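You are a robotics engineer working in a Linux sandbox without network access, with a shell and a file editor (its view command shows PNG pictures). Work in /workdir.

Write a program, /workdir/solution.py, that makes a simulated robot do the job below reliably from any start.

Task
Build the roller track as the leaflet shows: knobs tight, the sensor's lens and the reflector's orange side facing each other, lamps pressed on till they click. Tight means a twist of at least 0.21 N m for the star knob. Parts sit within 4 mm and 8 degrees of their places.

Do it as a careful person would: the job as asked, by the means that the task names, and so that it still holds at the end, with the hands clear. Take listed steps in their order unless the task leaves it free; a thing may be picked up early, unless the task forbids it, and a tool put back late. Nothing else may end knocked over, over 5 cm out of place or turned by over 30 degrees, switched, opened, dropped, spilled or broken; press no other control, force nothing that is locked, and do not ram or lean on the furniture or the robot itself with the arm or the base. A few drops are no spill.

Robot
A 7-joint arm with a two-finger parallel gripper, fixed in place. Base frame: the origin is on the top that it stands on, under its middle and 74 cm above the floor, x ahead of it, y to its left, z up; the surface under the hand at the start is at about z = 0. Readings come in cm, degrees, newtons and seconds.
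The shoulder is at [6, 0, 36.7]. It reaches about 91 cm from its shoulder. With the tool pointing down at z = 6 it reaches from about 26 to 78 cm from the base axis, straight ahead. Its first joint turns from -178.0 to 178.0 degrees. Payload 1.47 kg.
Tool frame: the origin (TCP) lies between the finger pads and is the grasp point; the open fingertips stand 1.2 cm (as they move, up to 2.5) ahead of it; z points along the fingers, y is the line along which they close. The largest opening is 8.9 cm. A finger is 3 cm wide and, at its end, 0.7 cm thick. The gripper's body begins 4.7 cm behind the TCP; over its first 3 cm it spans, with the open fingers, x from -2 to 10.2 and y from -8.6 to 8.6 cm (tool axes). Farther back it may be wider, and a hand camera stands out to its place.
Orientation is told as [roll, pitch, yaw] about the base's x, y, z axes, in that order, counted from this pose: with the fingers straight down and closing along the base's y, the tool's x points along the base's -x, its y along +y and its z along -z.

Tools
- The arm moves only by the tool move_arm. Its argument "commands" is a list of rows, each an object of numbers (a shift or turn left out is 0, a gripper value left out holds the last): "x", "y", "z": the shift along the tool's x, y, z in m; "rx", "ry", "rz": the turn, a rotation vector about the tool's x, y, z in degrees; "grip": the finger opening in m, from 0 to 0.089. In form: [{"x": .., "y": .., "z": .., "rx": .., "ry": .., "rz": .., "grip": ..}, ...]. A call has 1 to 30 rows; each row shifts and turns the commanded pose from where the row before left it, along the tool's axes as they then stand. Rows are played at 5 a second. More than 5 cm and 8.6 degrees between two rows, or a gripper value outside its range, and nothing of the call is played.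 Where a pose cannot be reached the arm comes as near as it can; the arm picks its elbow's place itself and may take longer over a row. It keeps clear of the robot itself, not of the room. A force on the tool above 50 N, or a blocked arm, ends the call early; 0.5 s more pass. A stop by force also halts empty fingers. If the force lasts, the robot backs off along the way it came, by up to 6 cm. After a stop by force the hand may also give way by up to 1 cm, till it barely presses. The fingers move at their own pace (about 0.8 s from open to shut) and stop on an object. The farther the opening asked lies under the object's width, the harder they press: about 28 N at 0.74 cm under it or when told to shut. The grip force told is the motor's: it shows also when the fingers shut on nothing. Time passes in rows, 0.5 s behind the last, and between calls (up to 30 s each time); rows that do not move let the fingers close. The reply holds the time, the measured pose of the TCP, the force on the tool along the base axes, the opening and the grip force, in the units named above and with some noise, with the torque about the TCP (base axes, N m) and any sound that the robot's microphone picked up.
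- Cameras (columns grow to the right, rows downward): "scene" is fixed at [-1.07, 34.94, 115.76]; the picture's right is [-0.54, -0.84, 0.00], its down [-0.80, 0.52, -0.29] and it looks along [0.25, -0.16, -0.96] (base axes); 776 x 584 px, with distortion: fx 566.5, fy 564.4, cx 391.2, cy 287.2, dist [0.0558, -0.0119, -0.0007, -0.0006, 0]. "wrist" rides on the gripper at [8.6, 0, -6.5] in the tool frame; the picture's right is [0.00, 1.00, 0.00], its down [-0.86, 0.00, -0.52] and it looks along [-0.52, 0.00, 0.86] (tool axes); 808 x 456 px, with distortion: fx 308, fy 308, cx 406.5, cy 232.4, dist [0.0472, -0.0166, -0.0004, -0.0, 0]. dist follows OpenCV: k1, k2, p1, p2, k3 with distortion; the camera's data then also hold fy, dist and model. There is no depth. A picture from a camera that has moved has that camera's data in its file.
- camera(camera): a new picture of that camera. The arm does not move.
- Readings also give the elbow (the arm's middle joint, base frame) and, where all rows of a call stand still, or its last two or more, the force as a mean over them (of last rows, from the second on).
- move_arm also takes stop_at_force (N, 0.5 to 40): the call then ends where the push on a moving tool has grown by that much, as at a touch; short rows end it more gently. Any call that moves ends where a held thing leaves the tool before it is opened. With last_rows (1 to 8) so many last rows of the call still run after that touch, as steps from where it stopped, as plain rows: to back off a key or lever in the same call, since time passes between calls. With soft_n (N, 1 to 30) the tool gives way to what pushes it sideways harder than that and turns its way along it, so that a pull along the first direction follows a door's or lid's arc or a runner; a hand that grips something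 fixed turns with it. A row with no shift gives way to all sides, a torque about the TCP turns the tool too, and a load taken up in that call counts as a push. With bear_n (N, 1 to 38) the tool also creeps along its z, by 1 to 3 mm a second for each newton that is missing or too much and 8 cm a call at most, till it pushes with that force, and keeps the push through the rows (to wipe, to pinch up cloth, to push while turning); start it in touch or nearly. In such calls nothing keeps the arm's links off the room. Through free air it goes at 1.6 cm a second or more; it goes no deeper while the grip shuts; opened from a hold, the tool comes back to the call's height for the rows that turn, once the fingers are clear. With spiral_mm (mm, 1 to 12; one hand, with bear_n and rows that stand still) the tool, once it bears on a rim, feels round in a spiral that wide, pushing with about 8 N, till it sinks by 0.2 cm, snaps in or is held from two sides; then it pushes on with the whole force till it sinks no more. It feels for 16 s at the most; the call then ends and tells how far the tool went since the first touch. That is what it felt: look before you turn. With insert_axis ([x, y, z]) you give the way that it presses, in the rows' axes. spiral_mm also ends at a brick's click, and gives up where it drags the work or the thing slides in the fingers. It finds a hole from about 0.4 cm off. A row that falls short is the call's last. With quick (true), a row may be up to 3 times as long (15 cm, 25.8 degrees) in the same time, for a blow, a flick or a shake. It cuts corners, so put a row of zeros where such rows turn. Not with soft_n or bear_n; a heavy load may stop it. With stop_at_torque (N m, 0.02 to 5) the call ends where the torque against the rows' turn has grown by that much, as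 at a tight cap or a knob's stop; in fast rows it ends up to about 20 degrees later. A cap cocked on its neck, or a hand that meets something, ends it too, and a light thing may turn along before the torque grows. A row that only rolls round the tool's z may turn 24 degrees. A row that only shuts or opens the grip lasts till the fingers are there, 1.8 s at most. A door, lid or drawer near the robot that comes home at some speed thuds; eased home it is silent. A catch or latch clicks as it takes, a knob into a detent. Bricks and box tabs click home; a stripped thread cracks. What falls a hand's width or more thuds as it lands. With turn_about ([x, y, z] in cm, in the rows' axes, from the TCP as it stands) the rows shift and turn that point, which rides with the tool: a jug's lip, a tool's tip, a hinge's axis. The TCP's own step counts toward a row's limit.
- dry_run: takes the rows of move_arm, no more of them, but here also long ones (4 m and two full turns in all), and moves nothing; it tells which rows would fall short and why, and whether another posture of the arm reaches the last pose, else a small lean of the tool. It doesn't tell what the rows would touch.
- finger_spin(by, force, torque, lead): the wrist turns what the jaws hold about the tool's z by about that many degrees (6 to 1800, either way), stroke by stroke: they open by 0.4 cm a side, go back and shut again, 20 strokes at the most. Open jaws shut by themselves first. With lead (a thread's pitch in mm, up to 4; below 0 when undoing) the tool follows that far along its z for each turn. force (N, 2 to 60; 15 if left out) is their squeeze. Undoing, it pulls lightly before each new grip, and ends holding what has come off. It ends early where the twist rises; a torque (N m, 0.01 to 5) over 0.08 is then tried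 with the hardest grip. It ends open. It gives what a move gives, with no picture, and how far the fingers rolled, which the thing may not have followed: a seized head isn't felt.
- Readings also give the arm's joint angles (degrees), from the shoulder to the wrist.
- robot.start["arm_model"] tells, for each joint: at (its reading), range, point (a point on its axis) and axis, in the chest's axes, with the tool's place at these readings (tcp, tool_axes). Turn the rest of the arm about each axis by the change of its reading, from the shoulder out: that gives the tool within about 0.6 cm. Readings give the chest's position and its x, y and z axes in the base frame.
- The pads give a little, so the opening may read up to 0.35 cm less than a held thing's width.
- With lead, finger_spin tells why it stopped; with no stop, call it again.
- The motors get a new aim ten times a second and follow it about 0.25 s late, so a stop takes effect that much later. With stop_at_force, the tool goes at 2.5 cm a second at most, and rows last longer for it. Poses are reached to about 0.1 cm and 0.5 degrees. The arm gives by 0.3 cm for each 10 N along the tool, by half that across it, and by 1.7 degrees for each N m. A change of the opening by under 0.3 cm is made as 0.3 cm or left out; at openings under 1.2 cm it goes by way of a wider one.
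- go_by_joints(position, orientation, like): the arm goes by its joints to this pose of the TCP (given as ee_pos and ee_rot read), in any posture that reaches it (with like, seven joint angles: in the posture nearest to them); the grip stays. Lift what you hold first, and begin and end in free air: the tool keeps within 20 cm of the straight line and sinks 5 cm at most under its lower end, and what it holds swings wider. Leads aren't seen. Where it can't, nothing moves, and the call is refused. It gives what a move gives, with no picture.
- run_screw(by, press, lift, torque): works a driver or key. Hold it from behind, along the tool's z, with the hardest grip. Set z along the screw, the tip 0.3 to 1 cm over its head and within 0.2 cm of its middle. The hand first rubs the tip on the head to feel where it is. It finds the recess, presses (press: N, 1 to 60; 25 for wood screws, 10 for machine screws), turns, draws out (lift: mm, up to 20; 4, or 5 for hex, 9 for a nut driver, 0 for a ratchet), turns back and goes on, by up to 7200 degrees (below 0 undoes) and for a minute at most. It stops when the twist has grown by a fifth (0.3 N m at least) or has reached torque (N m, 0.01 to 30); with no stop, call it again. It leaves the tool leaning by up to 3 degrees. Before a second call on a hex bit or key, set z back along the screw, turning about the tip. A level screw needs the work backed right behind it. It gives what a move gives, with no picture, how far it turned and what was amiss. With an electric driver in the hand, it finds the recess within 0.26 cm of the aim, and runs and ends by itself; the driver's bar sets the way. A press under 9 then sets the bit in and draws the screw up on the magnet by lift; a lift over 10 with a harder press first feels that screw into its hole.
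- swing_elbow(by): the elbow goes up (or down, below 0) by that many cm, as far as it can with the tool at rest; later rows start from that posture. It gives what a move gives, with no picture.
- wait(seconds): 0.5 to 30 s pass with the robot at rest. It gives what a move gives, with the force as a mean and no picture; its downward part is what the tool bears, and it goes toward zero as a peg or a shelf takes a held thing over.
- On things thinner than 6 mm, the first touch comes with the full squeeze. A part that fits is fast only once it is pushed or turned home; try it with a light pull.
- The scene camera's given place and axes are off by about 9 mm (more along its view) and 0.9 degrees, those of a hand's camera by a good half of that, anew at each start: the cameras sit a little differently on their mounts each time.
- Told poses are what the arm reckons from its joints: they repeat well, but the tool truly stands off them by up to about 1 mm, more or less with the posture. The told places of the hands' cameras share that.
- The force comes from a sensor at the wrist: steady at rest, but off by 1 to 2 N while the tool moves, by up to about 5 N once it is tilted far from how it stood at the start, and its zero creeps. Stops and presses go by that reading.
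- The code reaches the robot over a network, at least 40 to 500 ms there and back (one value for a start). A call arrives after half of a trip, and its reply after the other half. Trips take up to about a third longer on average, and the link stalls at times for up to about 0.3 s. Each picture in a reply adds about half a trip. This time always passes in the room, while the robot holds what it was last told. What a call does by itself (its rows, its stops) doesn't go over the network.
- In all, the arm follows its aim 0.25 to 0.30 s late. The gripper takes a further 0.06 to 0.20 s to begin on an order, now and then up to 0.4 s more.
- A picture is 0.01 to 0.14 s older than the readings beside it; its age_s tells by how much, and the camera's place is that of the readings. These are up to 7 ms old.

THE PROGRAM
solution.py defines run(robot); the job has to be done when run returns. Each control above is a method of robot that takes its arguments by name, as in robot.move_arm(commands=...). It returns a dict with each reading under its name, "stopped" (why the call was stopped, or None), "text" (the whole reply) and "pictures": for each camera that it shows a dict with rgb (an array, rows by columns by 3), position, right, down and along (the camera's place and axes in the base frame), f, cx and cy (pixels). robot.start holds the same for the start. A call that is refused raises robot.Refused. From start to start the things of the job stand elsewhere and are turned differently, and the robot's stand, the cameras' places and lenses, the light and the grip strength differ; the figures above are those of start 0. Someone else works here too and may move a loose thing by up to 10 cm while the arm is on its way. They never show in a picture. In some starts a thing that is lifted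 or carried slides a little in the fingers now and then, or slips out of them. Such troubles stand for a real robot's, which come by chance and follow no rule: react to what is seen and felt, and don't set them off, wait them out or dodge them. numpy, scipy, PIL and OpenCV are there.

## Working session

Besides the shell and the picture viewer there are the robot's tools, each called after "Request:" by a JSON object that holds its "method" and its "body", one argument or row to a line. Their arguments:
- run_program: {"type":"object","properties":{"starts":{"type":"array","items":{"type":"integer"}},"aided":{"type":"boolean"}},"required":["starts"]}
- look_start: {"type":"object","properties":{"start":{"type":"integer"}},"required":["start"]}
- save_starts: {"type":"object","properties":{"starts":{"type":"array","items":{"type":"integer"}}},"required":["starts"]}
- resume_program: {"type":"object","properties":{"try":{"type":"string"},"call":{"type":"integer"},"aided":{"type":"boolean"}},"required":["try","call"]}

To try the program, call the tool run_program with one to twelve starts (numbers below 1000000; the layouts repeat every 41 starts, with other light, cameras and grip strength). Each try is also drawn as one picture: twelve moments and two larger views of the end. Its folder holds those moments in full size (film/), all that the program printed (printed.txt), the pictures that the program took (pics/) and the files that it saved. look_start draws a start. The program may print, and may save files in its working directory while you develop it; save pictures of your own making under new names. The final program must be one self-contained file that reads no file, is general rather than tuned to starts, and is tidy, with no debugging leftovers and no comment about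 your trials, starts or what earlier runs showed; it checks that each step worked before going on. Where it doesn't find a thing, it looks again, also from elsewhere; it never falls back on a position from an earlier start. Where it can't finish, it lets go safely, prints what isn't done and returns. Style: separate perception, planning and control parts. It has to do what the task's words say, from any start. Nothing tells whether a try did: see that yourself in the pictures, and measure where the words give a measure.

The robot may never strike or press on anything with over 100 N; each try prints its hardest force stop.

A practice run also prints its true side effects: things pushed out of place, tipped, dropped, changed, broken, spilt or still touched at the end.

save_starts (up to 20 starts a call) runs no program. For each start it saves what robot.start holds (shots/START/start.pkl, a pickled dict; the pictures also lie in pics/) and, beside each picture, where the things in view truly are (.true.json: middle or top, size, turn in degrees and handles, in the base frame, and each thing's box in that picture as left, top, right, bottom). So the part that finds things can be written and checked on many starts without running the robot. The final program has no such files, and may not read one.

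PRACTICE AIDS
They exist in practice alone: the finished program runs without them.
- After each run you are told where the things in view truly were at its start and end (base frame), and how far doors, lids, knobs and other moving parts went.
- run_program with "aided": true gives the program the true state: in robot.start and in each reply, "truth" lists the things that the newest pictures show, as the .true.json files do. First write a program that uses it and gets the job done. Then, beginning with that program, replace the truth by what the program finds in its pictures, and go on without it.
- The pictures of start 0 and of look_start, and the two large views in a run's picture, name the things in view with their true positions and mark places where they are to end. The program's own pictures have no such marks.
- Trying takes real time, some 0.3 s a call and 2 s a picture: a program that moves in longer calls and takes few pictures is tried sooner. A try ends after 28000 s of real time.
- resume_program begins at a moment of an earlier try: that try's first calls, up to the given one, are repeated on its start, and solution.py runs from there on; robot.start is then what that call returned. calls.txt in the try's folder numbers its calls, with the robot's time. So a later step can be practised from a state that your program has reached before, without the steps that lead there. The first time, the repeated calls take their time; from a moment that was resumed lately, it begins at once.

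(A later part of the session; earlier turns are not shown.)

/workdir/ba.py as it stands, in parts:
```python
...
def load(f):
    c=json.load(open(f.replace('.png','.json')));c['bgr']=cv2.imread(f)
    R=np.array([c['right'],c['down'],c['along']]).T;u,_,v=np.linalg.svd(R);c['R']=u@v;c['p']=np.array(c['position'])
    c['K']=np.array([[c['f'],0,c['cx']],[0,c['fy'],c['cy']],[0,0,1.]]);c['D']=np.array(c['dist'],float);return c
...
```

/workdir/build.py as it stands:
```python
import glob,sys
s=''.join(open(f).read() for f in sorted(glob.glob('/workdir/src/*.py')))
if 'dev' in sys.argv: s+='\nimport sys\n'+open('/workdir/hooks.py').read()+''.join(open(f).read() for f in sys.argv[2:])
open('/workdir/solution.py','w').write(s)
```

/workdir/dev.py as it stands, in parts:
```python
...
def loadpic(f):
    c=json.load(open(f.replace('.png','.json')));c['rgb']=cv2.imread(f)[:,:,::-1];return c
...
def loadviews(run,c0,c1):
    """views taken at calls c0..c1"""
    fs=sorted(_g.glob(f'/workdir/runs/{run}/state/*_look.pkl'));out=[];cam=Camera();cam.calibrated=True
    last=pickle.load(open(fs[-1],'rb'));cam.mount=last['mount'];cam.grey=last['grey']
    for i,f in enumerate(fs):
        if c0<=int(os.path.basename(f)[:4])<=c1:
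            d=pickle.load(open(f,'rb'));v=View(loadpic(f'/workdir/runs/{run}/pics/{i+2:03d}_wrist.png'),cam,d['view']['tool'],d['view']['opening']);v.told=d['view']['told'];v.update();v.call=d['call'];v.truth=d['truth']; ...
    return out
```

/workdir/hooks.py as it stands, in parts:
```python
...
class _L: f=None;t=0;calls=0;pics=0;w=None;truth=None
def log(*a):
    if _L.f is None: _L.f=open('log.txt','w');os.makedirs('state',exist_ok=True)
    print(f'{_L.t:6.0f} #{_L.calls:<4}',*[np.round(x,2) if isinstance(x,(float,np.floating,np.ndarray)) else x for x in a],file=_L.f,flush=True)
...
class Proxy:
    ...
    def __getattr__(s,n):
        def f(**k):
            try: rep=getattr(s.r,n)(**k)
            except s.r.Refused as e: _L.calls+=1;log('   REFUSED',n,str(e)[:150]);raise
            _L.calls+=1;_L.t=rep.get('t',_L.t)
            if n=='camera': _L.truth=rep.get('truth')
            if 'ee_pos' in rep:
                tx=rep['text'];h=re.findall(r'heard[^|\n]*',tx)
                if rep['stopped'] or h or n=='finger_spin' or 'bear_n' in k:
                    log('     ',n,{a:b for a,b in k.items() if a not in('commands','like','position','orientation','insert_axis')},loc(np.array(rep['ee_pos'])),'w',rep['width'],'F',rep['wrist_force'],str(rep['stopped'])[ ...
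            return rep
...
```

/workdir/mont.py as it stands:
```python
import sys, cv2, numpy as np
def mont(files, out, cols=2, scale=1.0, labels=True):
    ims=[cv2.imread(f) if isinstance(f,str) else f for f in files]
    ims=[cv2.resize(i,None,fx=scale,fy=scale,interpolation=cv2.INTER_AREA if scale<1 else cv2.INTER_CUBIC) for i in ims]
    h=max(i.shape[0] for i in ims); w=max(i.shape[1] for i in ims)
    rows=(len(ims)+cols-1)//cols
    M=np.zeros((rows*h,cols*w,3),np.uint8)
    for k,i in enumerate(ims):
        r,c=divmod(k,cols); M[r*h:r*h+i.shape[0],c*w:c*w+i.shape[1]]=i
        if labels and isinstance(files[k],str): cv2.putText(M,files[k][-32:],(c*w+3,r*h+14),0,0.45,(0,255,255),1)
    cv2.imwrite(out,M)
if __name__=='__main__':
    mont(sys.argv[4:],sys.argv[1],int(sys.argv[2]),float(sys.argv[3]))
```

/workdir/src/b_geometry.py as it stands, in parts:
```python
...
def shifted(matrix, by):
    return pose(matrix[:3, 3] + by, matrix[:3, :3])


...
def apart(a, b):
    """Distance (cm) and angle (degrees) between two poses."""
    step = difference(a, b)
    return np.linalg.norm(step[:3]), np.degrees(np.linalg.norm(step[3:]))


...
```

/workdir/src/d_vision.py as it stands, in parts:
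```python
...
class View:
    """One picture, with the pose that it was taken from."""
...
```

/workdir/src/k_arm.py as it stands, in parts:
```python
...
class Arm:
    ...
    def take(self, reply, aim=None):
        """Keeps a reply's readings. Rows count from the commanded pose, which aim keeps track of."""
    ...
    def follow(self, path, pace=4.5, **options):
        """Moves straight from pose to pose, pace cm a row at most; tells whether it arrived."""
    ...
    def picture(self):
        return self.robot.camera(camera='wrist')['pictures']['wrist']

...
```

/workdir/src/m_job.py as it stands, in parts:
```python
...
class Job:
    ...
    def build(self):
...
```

```bash
cd /workdir && python3 - <<'EOF'
s=open('dev.py').read()
s=s.replace("v=View(loadpic(f'/workdir/runs/{run}/pics/{i+2:03d}_wrist.png')","v=View(loadpic(sorted(_g.glob(f'/workdir/runs/{run}/pics/*_wrist.png'),key=lambda n:int(os.path.basename(n).split('_')[0]))[i+2])")
open('dev.py','w').write(s)
s=open('hooks.py').read()
s=s.replace("except s.r.Refused as e: _L.calls+=1;log('   REFUSED',n,str(e)[:150]);raise","except s.r.Refused as e: log('   REFUSED',n,str(e)[:60],_L.w and _L.w.arm.joints.round(),np.round(k.get('like',0)),np.round(k.get('position',0)));raise")
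open('hooks.py','w').write(s)
EOF
cat > probes/p_lamp.py <<'EOF'

def run(robot):
    np.set_printoptions(precision=2,suppress=True,linewidth=250)
    arm=Arm(robot);f=open('out.txt','w')
    def say(tag): print(tag,arm.tool[:3,3],arm.force,arm.opening,re.findall(r'heard[^|\n]*',arm.reply['text']),str(arm.stopped)[:40],file=f,flush=True)
    say('start');arm.follow([shifted(arm.aim,-.5*Z)],.2)
    for k in range(2):
      for i in range(30):
        arm.follow([shifted(arm.aim,-.1*Z)],.2);arm.aim=shifted(arm.aim,0*Z) if apart(arm.aim,arm.tool)[0]>0 else arm.aim;say('down')
        if arm.force[2]>28: break
      arm.picture()
      for i in range(26):
        arm.follow([shifted(arm.aim,.12*Z)],.2);say('up')
        if arm.tool[2,3]>18.9: break
      arm.picture()
EOF
python3 - <<'EOF'
s=open('/workdir/probes/p_lamp.py').read()
s=s.replace("arm.follow([shifted(arm.aim,-.1*Z)],.2);arm.aim=shifted(arm.aim,0*Z) if apart(arm.aim,arm.tool)[0]>0 else arm.aim;","arm.take(robot.move_arm(commands=[{'z':.001},{},{}]));").replace("arm.follow([shifted(arm.aim,.12*Z)],.2);","arm.take(robot.move_arm(commands=[{'z':-.0012},{},{}]));")
open('/workdir/probes/p_lamp.py','w').write(s)
EOF
python3 build.py dev probes/p_lamp.py
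```

```text
(no output)
```

Request:
{"method": "resume_program", "body": {
  "try": "020_start8",
  "call": 760,
  "aided": true
}}

```text
start 8: the program ran to its end; ended at 2219 s after 98 calls; force stops 0; side effects: track red is still touched; picture: runs/025_start8/film.png
truly, at the start (base frame, cm): steel roller middle [9.3, 60.0, 1.2], turned 37.0 degrees; steel roller middle [23.6, 56.7, 2.4], turned -2.0 degrees; steel roller middle [32.0, 56.4, 2.4], turned -2.0 degrees; steel roller middle [36.2, 56.2, 2.4], turned -2.0 degrees; steel roller middle [44.6, 56.0, 2.4], turned -2.0 degrees; steel roller middle [60.4, 55.6, 1.2], turned 7.0 degrees; brake roller middle [27.8, 56.5, 2.4], turned -2.0 degrees; brake roller middle [40.4, 56.1, 2.4], turned -2.0 degrees; end stop middle [52.2, 55.7, 4.3], turned -2.0 degrees; guide rail middle [33.2, -6.1, 1.2], turned 4.0 degrees; guide rail middle [37.1, -13.0, 1.2], turned -1.0 degrees; parcel sensor middle [25.3, -36.3, 4.0], turned -156.0 degrees; reflector middle [52.0, -27.4, 4.0], turned -158.0 degrees; star knob middle [45.8, -34.9, 1.5], turned 28.0 degrees; star knob middle [16.1, -29.9, 1.5], turned 157.0 degrees; star knob middle [52.1, -19.6, 1.5], turned -13.0 degrees
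truly, at the end (base frame, cm): steel roller middle [32.6, 13.8, 5.3], turned -90.0 degrees; steel roller middle [32.6, 27.6, 5.3], turned -90.0 degrees; steel roller middle [32.6, 36.8, 5.3], turned -90.0 degrees; steel roller middle [32.6, 32.2, 5.3], turned -90.0 degrees; steel roller middle [32.6, 23.0, 5.3], turned -90.0 degrees; steel roller middle [32.7, 18.5, 5.3], turned -90.0 degrees; brake roller middle [32.5, 9.2, 5.3], turned -90.0 degrees; brake roller middle [32.5, 4.6, 5.3], turned -90.0 degrees; end stop middle [32.5, 0.5, 6.5], turned 90.0 degrees; guide rail middle [42.1, 20.8, 7.4], turned 90.0 degrees; guide rail middle [23.1, 20.7, 7.4], turned -90.0 degrees; parcel sensor middle [20.0, 15.1, 8.2], turned 90.0 degrees; reflector middle [45.1, 15.0, 8.2], turned -90.0 degrees; star knob middle [42.5, 7.2, 8.4], turned -68.0 degrees; star knob middle [22.5, 7.2, 8.4], turned 126.0 degrees; star knob middle [22.5, 34.2, 8.4], turned -92.0 degrees
```

```bash
cd /workdir; sed 's/  */ /g' runs/025_start8/out.txt | cut -c1-110 | head -70
```

```text
start [46.19 24.92 19.28] [-0.8 -0.2 0.3] 3.67 [] None
down [46.13 24.89 18.63] [-0.9 0.1 0.1] 3.67 [] None
down [46.14 24.89 18.54] [-0.4 0. 0. ] 3.67 [] None
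down [46.13 24.89 18.43] [-0.5 -0.2 0. ] 3.67 [] None
down [46.14 24.89 18.43] [-0.8 -0.1 0. ] 3.67 [] None
down [46.14 24.89 18.34] [-1. 0.5 0.6] 3.67 [] None
down [46.11 24.9 18.19] [-1.2 -0.3 0.2] 3.67 [] None
down [46.14 24.91 18.05] [-2.2 2.1 0.8] 3.67 [] None
down [46.14 24.91 18.03] [-2.1 2. 0.4] 3.67 [] None
down [46.14 24.93 18.01] [-1.7 0.7 2.5] 3.67 [] None
down [46.15 24.92 18. ] [-3. 1. 5.1] 3.67 [] None
down [46.15 24.94 17.96] [-4.1 0.6 7.4] 3.67 [] None
down [46.15 24.94 17.96] [-4.9 -0.2 9.4] 3.67 [] None
down [46.17 24.94 17.92] [-5.7 -0.4 10.7] 3.67 [] None
down [46.18 24.94 17.92] [-5.8 -0.8 11.6] 3.67 [] None
down [46.21 24.96 17.9 ] [-6.2 -0.8 12.8] 3.67 [] None
down [46.22 24.97 17.89] [-7.9 -1.9 15.6] 3.67 [] None
down [46.24 25.02 17.81] [-7.6 -1.1 16.3] 3.67 ['heard: snap'] None
down [46.24 25.03 17.81] [-6.7 -1. 16.7] 3.67 [] None
down [46.24 25.03 17.81] [-7.9 -1.8 18.8] 3.67 [] None
down [46.26 25.04 17.8 ] [-8.6 -2.3 20.9] 3.67 [] None
down [46.26 25.04 17.8 ] [-9.8 -2.9 23. ] 3.67 [] None
down [46.26 25.04 17.8 ] [-10.8 -3.7 25.1] 3.67 [] None
down [46.27 25.05 17.8 ] [-11.9 -4.2 27. ] 3.67 [] None
down [46.27 25.05 17.8 ] [-13. -5. 29.2] 3.67 [] None
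up [46.27 25.05 17.8 ] [-12.1 -4.6 26.9] 3.67 [] None
up [46.27 25.05 17.8 ] [-11.3 -3.9 25.1] 3.67 [] None
up [46.27 25.05 17.8 ] [-10.5 -3.2 23. ] 3.67 [] None
up [46.27 25.05 17.8 ] [-9.5 -2.7 20.7] 3.67 [] None
up [46.27 25.05 17.8 ] [-7.2 -1.3 16.7] 3.67 [] None
up [46.27 25.05 17.8 ] [-6.5 -0.7 14.6] 3.67 [] None
up [46.27 25.05 17.8 ] [-5.2 -0.2 12.3] 3.67 [] None
up [46.27 25.04 17.8 ] [-4.5 0.6 10.6] 3.67 [] None
up [46.27 25.04 17.8 ] [-3.5 1. 8.6] 3.67 [] None
up [46.27 25.04 17.8 ] [-1.5 2.2 4. ] 3.67 [] None
up [46.27 25.04 17.8 ] [-0.5 2.8 2.2] 3.67 [] None
up [46.26 25.04 17.8 ] [0.1 3.4 0. ] 3.67 [] None
up [46.26 25.04 17.8 ] [ 1.3 4.2 -2.2] 3.67 [] None
up [46.26 25.04 17.8 ] [ 2.5 4.8 -4.1] 3.67 [] None
up [46.2 24.98 18.2 ] [0.6 2.1 0.4] 3.67 ['heard: pop'] None
up [46.18 24.97 18.23] [ 2. 2.9 -1.8] 3.67 [] None
up [46.18 24.87 18.43] [-0.5 0.7 1.3] 3.67 [] None
up [46.16 24.87 18.49] [-0.3 -0.1 -0.2] 3.67 [] None
up [46.18 24.89 18.66] [-0.6 -0.1 0. ] 3.67 [] None
up [46.21 24.9 18.73] [-0.5 -0.2 -0.5] 3.67 [] None
up [46.17 24.89 18.92] [-0.8 -0.4 -0.1] 3.67 [] None
down [46.17 24.88 18.76] [-0.8 -0.2 -0.3] 3.67 [] None
down [46.17 24.87 18.63] [-0.7 -0.2 -0.2] 3.67 [] None
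down [46.17 24.87 18.6 ] [-0.6 -0.1 -0.2] 3.67 [] None
down [46.18 24.89 18.46] [-0.8 -0.2 -0.2] 3.67 [] None
down [46.23 24.91 18.4 ] [-0.2 0.6 0.8] 3.67 [] None
down [46.24 24.94 18.35] [-0.4 0.9 2. ] 3.67 [] None
down [46.2 24.93 18.33] [1. 1.6 2.8] 3.67 [] None
down [46.21 24.96 18.14] [1.2 1.7 0.8] 3.67 [] None
down [46.2 24.94 18.03] [1.8 3.6 0.1] 3.67 [] None
down [46.21 24.99 17.93] [1.3 2. 0.9] 3.67 [] None
down [46.21 24.97 17.92] [1. 2.9 2.3] 3.67 [] None
down [46.23 24.98 17.92] [0.3 1.6 4.4] 3.67 [] None
down [46.24 24.97 17.92] [-0.9 2. 6.1] 3.67 [] None
down [46.24 24.99 17.91] [-0.8 0.8 8.2] 3.67 [] None
down [46.26 24.99 17.9 ] [-2.1 0.8 10.4] 3.67 [] None
down [46.28 25.02 17.89] [-2.3 -0.4 12.1] 3.67 [] None
down [46.32 25.04 17.9 ] [-2.9 -0.8 14.4] 3.67 [] None
down [46.34 25.04 17.9 ] [-4.8 -0.7 16.7] 3.67 [] None
down [46.32 25.05 17.89] [-3.7 -1.2 17.6] 3.67 [] None
down [46.26 25.04 17.81] [-6.3 -1.6 19. ] 3.67 ['heard: snap'] None
down [46.27 25.04 17.81] [-7.4 -2.1 21. ] 3.67 [] None
down [46.27 25.04 17.81] [-8.4 -2.7 23.2] 3.67 [] None
down [46.27 25.04 17.81] [-9.6 -3.3 25.2] 3.67 [] None
down [46.27 25.05 17.81] [-10.4 -4. 27. ] 3.67 [] None
```

```bash
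cd /workdir && ./py -c "
import pickle,numpy as np
for n in range(0,30,2):
    s=pickle.load(open(f'shots/{n}/start.pkl','rb'));print(n,np.round(s['pictures']['scene']['position']),end='; ')
"; cat v/det.py; cat v/why.py
```

```text
0 [ -1.  35. 116.]; 2 [  3. -13. 124.]; 4 [-20.  12. 155.]; 6 [  2.  27. 126.]; 8 [ -1.  80. 101.]; 10 [  3.  -1. 127.]; 12 [-22. 113. 108.]; 14 [-10. -28. 154.]; 16 [  6. -82.  74.]; 18 [ -4.   3. 125.]; 20 [-19.  20. 148.]; 22 [-23.  56.  99.]; 24 [ -9.  27. 116.]; 26 [-45. 123. 151.]; 28 [-11.  77. 129.]; from dev import *
def detect(n,verbose=True):
    F,views=survey(n);t=time.time()
    L,lf=find_leaflet(F,views);known=union([FRAME.at(F),PEDESTAL,LEAFLET.at(L)])
    for v in views: v.learn_backdrop(known)
    plot=Plot(F,40,58);wood=plot.evidence(views,WOOD,1.0);t1=time.time()
    cover=np.maximum(wood,plot.evidence(views,ORANGE,1.8))
    R=find_holder(RACK,18,9.45,ndimage.grey_closing(cover,9),plot,views,known)
    B=find_holder(BOARD,15,5.5,wood*(RACK.at(R).distance(plot.points(.5))>2),plot,views,known)
    known=union([known,RACK.at(R),BOARD.at(B)])
    l=inverse(F)@L;print(n,'leaflet',l[:2,3],round(heading(l[:3,0]),1),round(lf,2),'rack',R[:2,3],round(heading(R[:3,0]),1),'board',B[:2,3],round(heading(B[:3,0]),1),round(t1-t,1),round(time.time()-t1,1))
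    parts=[];tr=truths(n)
    for kind in KINDS:
        t=time.time();res=[]
        for P,sc in find_parts(kind,kind.count,plot,views,known,rack_places(kind,R)):
                parts.append((kind,P,sc));known=known+kind.shape.at(P);m=apply(P,kind.middle)
                d=min((m-x['centre'] for x in tr if kind.name.split()[-1] in x['name']),key=np.linalg.norm,default=np.ones(3)*9)
                res.append(f'{sc:.2f}'+(f'({np.linalg.norm(d):.1f})' if np.linalg.norm(d)<2 else '(?)'))
        k=sum(p[0] is kind for p in parts)
        print('|',kind.name[:6],'' if k==kind.count else f'**{k}**',' '.join(res).replace('0.','.'),end=' ')
    print(f'{time.time()-t1:.0f}s')
    return F,views,known,parts,(L,R,B)
if __name__=='__main__':
    for n in map(int,sys.argv[1:]):
        F,views,known,parts,fx=detect(n);pickle.dump((F,fx,[(k.name,P,s) for k,P,s in parts]),open(f'v/det{n}.pkl','wb'))
from v.plan import *
def state(n):
    sc=scene_of(n);ps,i=pickle.load(open(f'v/st{n}.pkl','rb'));sc.parts=[Part(K[a],P,.8) for a,P,s in ps]
    for p,(a,P,s) in zip(sc.parts,ps): p.step=None if s is None else STEPS[s]
    return sc,STEPS[i]
def why(site,gs):
    r=collections.Counter()
    for g in gs:
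        pr=site.prospects(g)
        for i in np.argsort(pr)[:60]:
            if pr[i]==np.inf: break
            T=site.places[i]@g.tool
            if site.room.hand_gap([T],g.width)<.05: r['gap']+=1;continue
            if not easy_postures(T): r['ik']+=1;continue
            if site.empty_way(site.places[i],T,g.width)[0]<.05: r['way']+=1;continue
            r['ok' if site.station(site.places[i],g,0,99) else 'rest']+=1
    return dict(r)
if __name__=='__main__':
  for n in (5,26,4,6,28):
    sc,st=state(n);pl=Planner(sc);print(n,st.name)
    for p in sc.loose(st.kind):
        gs=[g for g in grips(p.kind) if suits(g,st)];src=pl.source(p)
        print('  ',apply(inverse(sc.frame),p.middle()),p.pose[:3,2],'ways',len(src.ways),'src',why(src,grips(p.kind)),'dst',why(pl.destination(p,st),gs))
```

View /workdir/runs/020_start8/film.png

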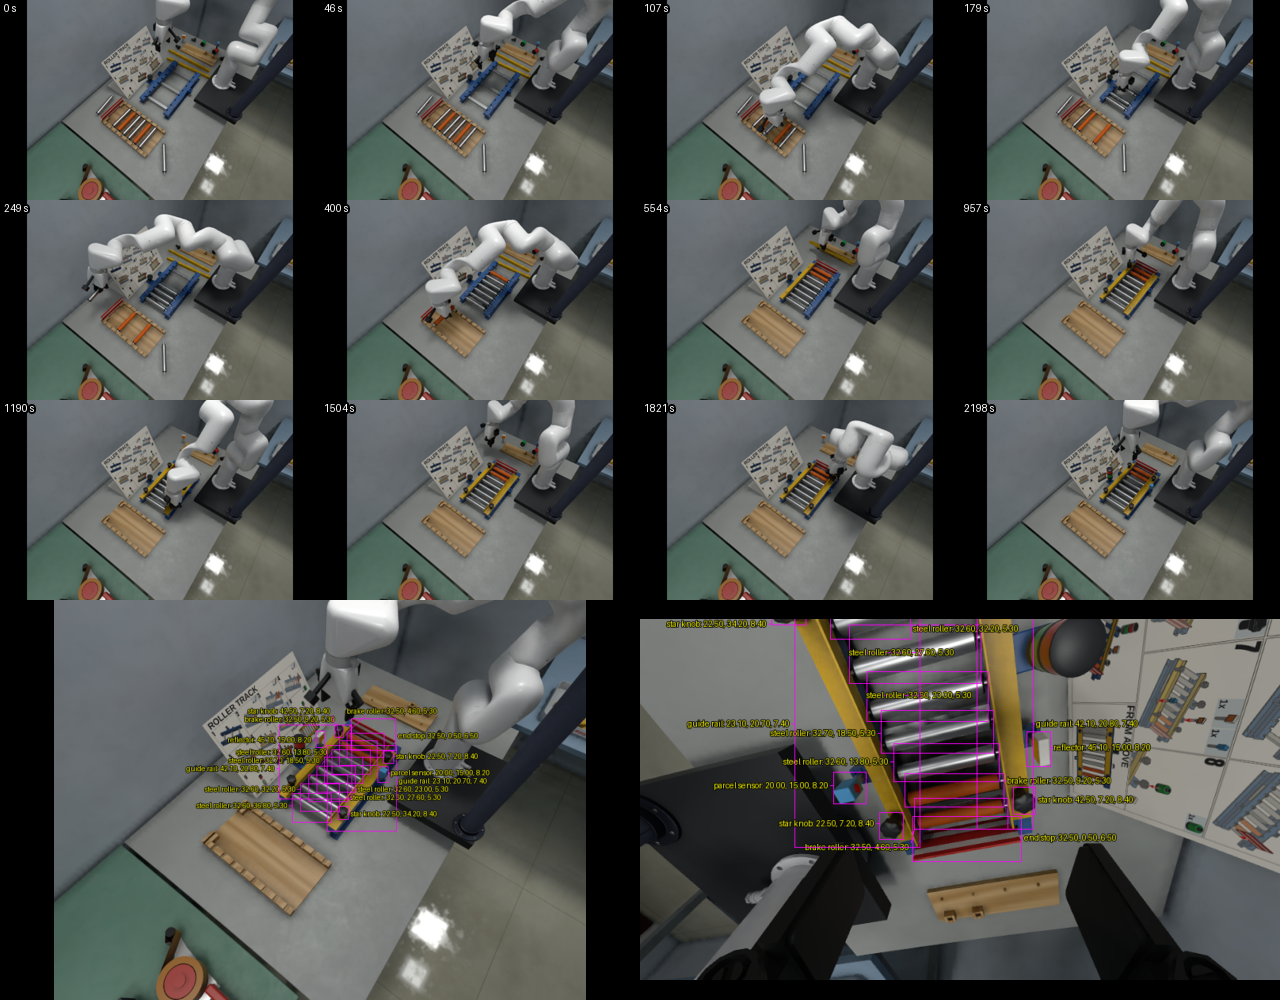

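```bash
cd /workdir
cat > probes/p_lamp.py <<'EOF'

def run(robot):
    np.set_printoptions(precision=2,suppress=True,linewidth=250)
    arm=Arm(robot);f=open('out.txt','w')
    def say(tag): print(tag,round(arm.reply['t'],1),arm.tool[:3,3],arm.reply['ee_rot'],arm.force,arm.reply['moment'],arm.opening,re.findall(r'heard[^|\n]*',arm.reply['text']),str(arm.stopped)[:40],file=f,flush=True)
    say('start');top=arm.aim
    for k,(off,opt) in enumerate([((0,0),dict(soft_n=4)),((0,0),{}),((.15,0),dict(soft_n=4)),((0,.3),dict(soft_n=4)),((-.3,0),dict(soft_n=2))]):
        t=shifted(top,(*off,0));arm.follow([t],.3)
        arm.follow([shifted(t,-1.8*Z)],.15,stop_at_force=7);say(f'{k} {off} lowered')
        arm.take(robot.move_arm(commands=[{}]*10,bear_n=32,**opt));say('  pushed')
        if k==0: print(arm.reply['text'],file=f)
        arm.take(robot.move_arm(commands=[{}]*5));say('  still')
        arm.take(robot.move_arm(commands=[{}]*8,bear_n=2,**opt));say('  eased')
        arm.follow([shifted(arm.aim,1.5*Z)],.15);say('  up')
EOF
python3 build.py dev probes/p_lamp.py
```

```text
(no output)
```

Request:
{"method": "resume_program", "body": {
  "try": "020_start8",
  "call": 760,
  "aided": true
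}}

```text
start 8: the program ran to its end; ended at 2159 s after 31 calls; force stops 0; side effects: track red is still touched; picture: runs/026_start8/film.png
truly, at the start (base frame, cm): steel roller middle [9.3, 60.0, 1.2], turned 37.0 degrees; steel roller middle [23.6, 56.7, 2.4], turned -2.0 degrees; steel roller middle [32.0, 56.4, 2.4], turned -2.0 degrees; steel roller middle [36.2, 56.2, 2.4], turned -2.0 degrees; steel roller middle [44.6, 56.0, 2.4], turned -2.0 degrees; steel roller middle [60.4, 55.6, 1.2], turned 7.0 degrees; brake roller middle [27.8, 56.5, 2.4], turned -2.0 degrees; brake roller middle [40.4, 56.1, 2.4], turned -2.0 degrees; end stop middle [52.2, 55.7, 4.3], turned -2.0 degrees; guide rail middle [33.2, -6.1, 1.2], turned 4.0 degrees; guide rail middle [37.1, -13.0, 1.2], turned -1.0 degrees; parcel sensor middle [25.3, -36.3, 4.0], turned -156.0 degrees; reflector middle [52.0, -27.4, 4.0], turned -158.0 degrees; star knob middle [45.8, -34.9, 1.5], turned 28.0 degrees; star knob middle [16.1, -29.9, 1.5], turned 157.0 degrees; star knob middle [52.1, -19.6, 1.5], turned -13.0 degrees
truly, at the end (base frame, cm): steel roller middle [32.6, 13.8, 5.3], turned -90.0 degrees; steel roller middle [32.6, 27.6, 5.3], turned -90.0 degrees; steel roller middle [32.6, 36.8, 5.3], turned -90.0 degrees; steel roller middle [32.6, 32.2, 5.3], turned -90.0 degrees; steel roller middle [32.6, 23.0, 5.3], turned -90.0 degrees; steel roller middle [32.7, 18.5, 5.3], turned -90.0 degrees; brake roller middle [32.5, 9.2, 5.3], turned -90.0 degrees; brake roller middle [32.5, 4.6, 5.3], turned -90.0 degrees; end stop middle [32.5, 0.5, 6.5], turned 90.0 degrees; guide rail middle [42.1, 20.8, 7.4], turned 90.0 degrees; guide rail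 middle [23.1, 20.7, 7.4], turned -90.0 degrees; parcel sensor middle [20.0, 15.1, 8.2], turned 90.0 degrees; reflector middle [45.1, 15.0, 8.2], turned -90.0 degrees; star knob middle [42.5, 7.2, 8.4], turned -68.0 degrees; star knob middle [22.5, 7.2, 8.4], turned 126.0 degrees; star knob middle [22.5, 34.2, 8.4], turned -92.0 degrees
```

```bash
cd /workdir; sed 's/  */ /g' runs/026_start8/out.txt | cut -c1-200 | head -70
```

```text
start 2090.9 [46.19 24.92 19.28] [0.3, 2.9, -150.1] [-0.8 -0.2 0.3] [0.03, -0.13, 0.0] 3.67 [] None
0 (0, 0) lowered 2095.6 [46.12 24.94 18.01] [0.1, 2.9, -150.1] [-2. 0.4 1.2] [0.02, -0.1, 0.0] 3.67 [] stopped in row 13: the force on the tool
 pushed 2098.3 [46.23 25.03 17.78] [0.0, 3.1, -150.1] [-5.5 -3.1 31.9] [-0.1, 0.07, 0.0] 3.67 ['heard: snap'] None
t: 2098.3
ee_pos: [46.23, 25.03, 17.78]
ee_rot: [0.0, 3.1, -150.1]
wrist_force: [-5.5, -3.1, 31.9]
mean force: [-7.25, -3.02, 26.12]
moment: [-0.1, 0.07, 0.0]
width: 3.67
gripper_force: 27.0
joint angles: [30.1, 12.2, 1.8, 129.8, -0.9, 34.9, 2.7]
elbow: [15.7, 5.8, 64.21]
joints allow a turn about the tool's z of: [210.0, -220.0]
chest position: [-0.02, -0.02, 36.71]
chest axes: [[1.0, 0.0, 0.0005], [0.0, 1.0, 0.0003], [-0.0005, -0.0003, 1.0]]
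heard: snap
 still 2100.1 [46.24 25.03 17.78] [0.0, 3.1, -150.1] [-5.6 -3. 32. ] [-0.1, 0.05, -0.01] 3.67 [] None
 eased 2102.5 [46.22 25.01 17.79] [0.0, 3.4, -150.1] [2. 2.8 0.5] [0.01, -0.09, -0.01] 3.67 [] None
 up 2105.2 [46.07 24.92 19.19] [0.0, 3.3, -150.1] [-0.8 0. -0.2] [0.0, -0.13, -0.01] 3.67 ['heard: pop'] None
1 (0, 0) lowered 2108.5 [46.09 24.89 18.5 ] [0.0, 2.8, -150.1] [-1. -0.1 0.9] [0.01, -0.16, 0.0] 3.67 [] stopped in row 8: the force on the tool 
 pushed 2111.3 [46.26 25.04 17.8 ] [0.0, 3.1, -150.1] [-12.6 -7. 31.7] [-0.16, 0.11, -0.02] 3.67 ['heard: snap'] None
 still 2113.1 [46.26 25.04 17.8 ] [0.0, 3.2, -150.1] [-12.5 -6.9 32. ] [-0.16, 0.1, -0.03] 3.67 [] None
 eased 2115.4 [46.25 25.03 17.8 ] [0.0, 3.3, -150.1] [2.2 2.1 0.9] [0.12, -0.29, -0.03] 3.67 [] None
 up 2118.2 [46.04 24.89 19.19] [0.1, 2.9, -150.2] [-0.9 -0.2 0.1] [0.03, -0.15, 0.0] 3.67 ['heard: pop'] None
2 (0.15, 0) lowered 2121.7 [46.29 24.79 18.49] [0.6, 2.4, -150.1] [-0.9 -0.3 1. ] [0.03, -0.1, 0.01] 3.67 [] stopped in row 9: the force on the tool 
 pushed 2124.4 [46.9 25.04 18.46] [-0.5, 1.9, -149.8] [-2.7 -3.4 32.4] [0.06, 0.29, 0.04] 3.67 [] None
 still 2126.1 [46.91 25.05 18.46] [-0.5, 1.9, -149.8] [-2.9 -3.1 32.3] [0.04, 0.24, 0.04] 3.67 [] None
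 eased 2128.5 [46.22 24.94 18.34] [0.1, 3.9, -149.9] [0.6 3.1 1.8] [0.29, -0.21, -0.01] 3.67 [] None
 up 2131.3 [46.23 24.79 19.73] [0.0, 3.5, -149.9] [-1. 0. -0.3] [0.01, -0.17, -0.02] 3.67 [] None
3 (0, 0.3) lowered 2135.9 [46.27 25.08 17.92] [0.5, 3.3, -150.4] [0.8 1.2 0.4] [0.1, -0.28, 0.0] 3.67 [] stopped in row 12: the force on the tool
 pushed 2138.6 [46.29 25.07 17.77] [0.2, 3.2, -150.5] [-5.7 -2.6 31.6] [-0.06, 0.03, -0.01] 3.67 ['heard: snap'] None
 still 2140.3 [46.29 25.07 17.77] [0.2, 3.2, -150.5] [-5.8 -2.8 31.8] [-0.02, 0.04, -0.01] 3.67 [] None
 eased 2142.7 [46.27 25.06 17.77] [0.2, 3.4, -150.3] [2.9 1.8 0.2] [0.04, -0.16, 0.02] 3.67 [] None
 up 2145.5 [46.15 24.96 19.24] [0.2, 3.2, -150.4] [-0.8 -0.2 -0.1] [0.03, -0.15, 0.0] 3.67 ['heard: pop'] None
4 (-0.3, 0) lowered 2149.2 [45.79 24.83 18.52] [0.2, 2.8, -149.9] [-0.8 -0.1 1. ] [0.05, -0.16, 0.0] 3.67 [] stopped in row 10: the force on the tool
 pushed 2152.0 [46.25 25.04 17.8 ] [0.2, 3.1, -149.9] [-2.1 0. 29.6] [0.02, -0.02, -0.01] 3.67 ['heard: snap'] None
 still 2153.8 [46.25 25.04 17.8 ] [0.2, 3.1, -149.9] [-2.3 0.2 29.8] [-0.01, -0.05, 0.0] 3.67 [] None
 eased 2156.1 [46.24 25.02 17.8 ] [0.1, 3.2, -149.8] [2.1 2. 1.1] [0.06, -0.14, -0.01] 3.67 [] None
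 up 2158.9 [46.12 24.92 19.2 ] [0.1, 2.8, -149.9] [-0.8 -0.3 0. ] [0.05, -0.14, 0.01] 3.67 ['heard: pop'] None
```

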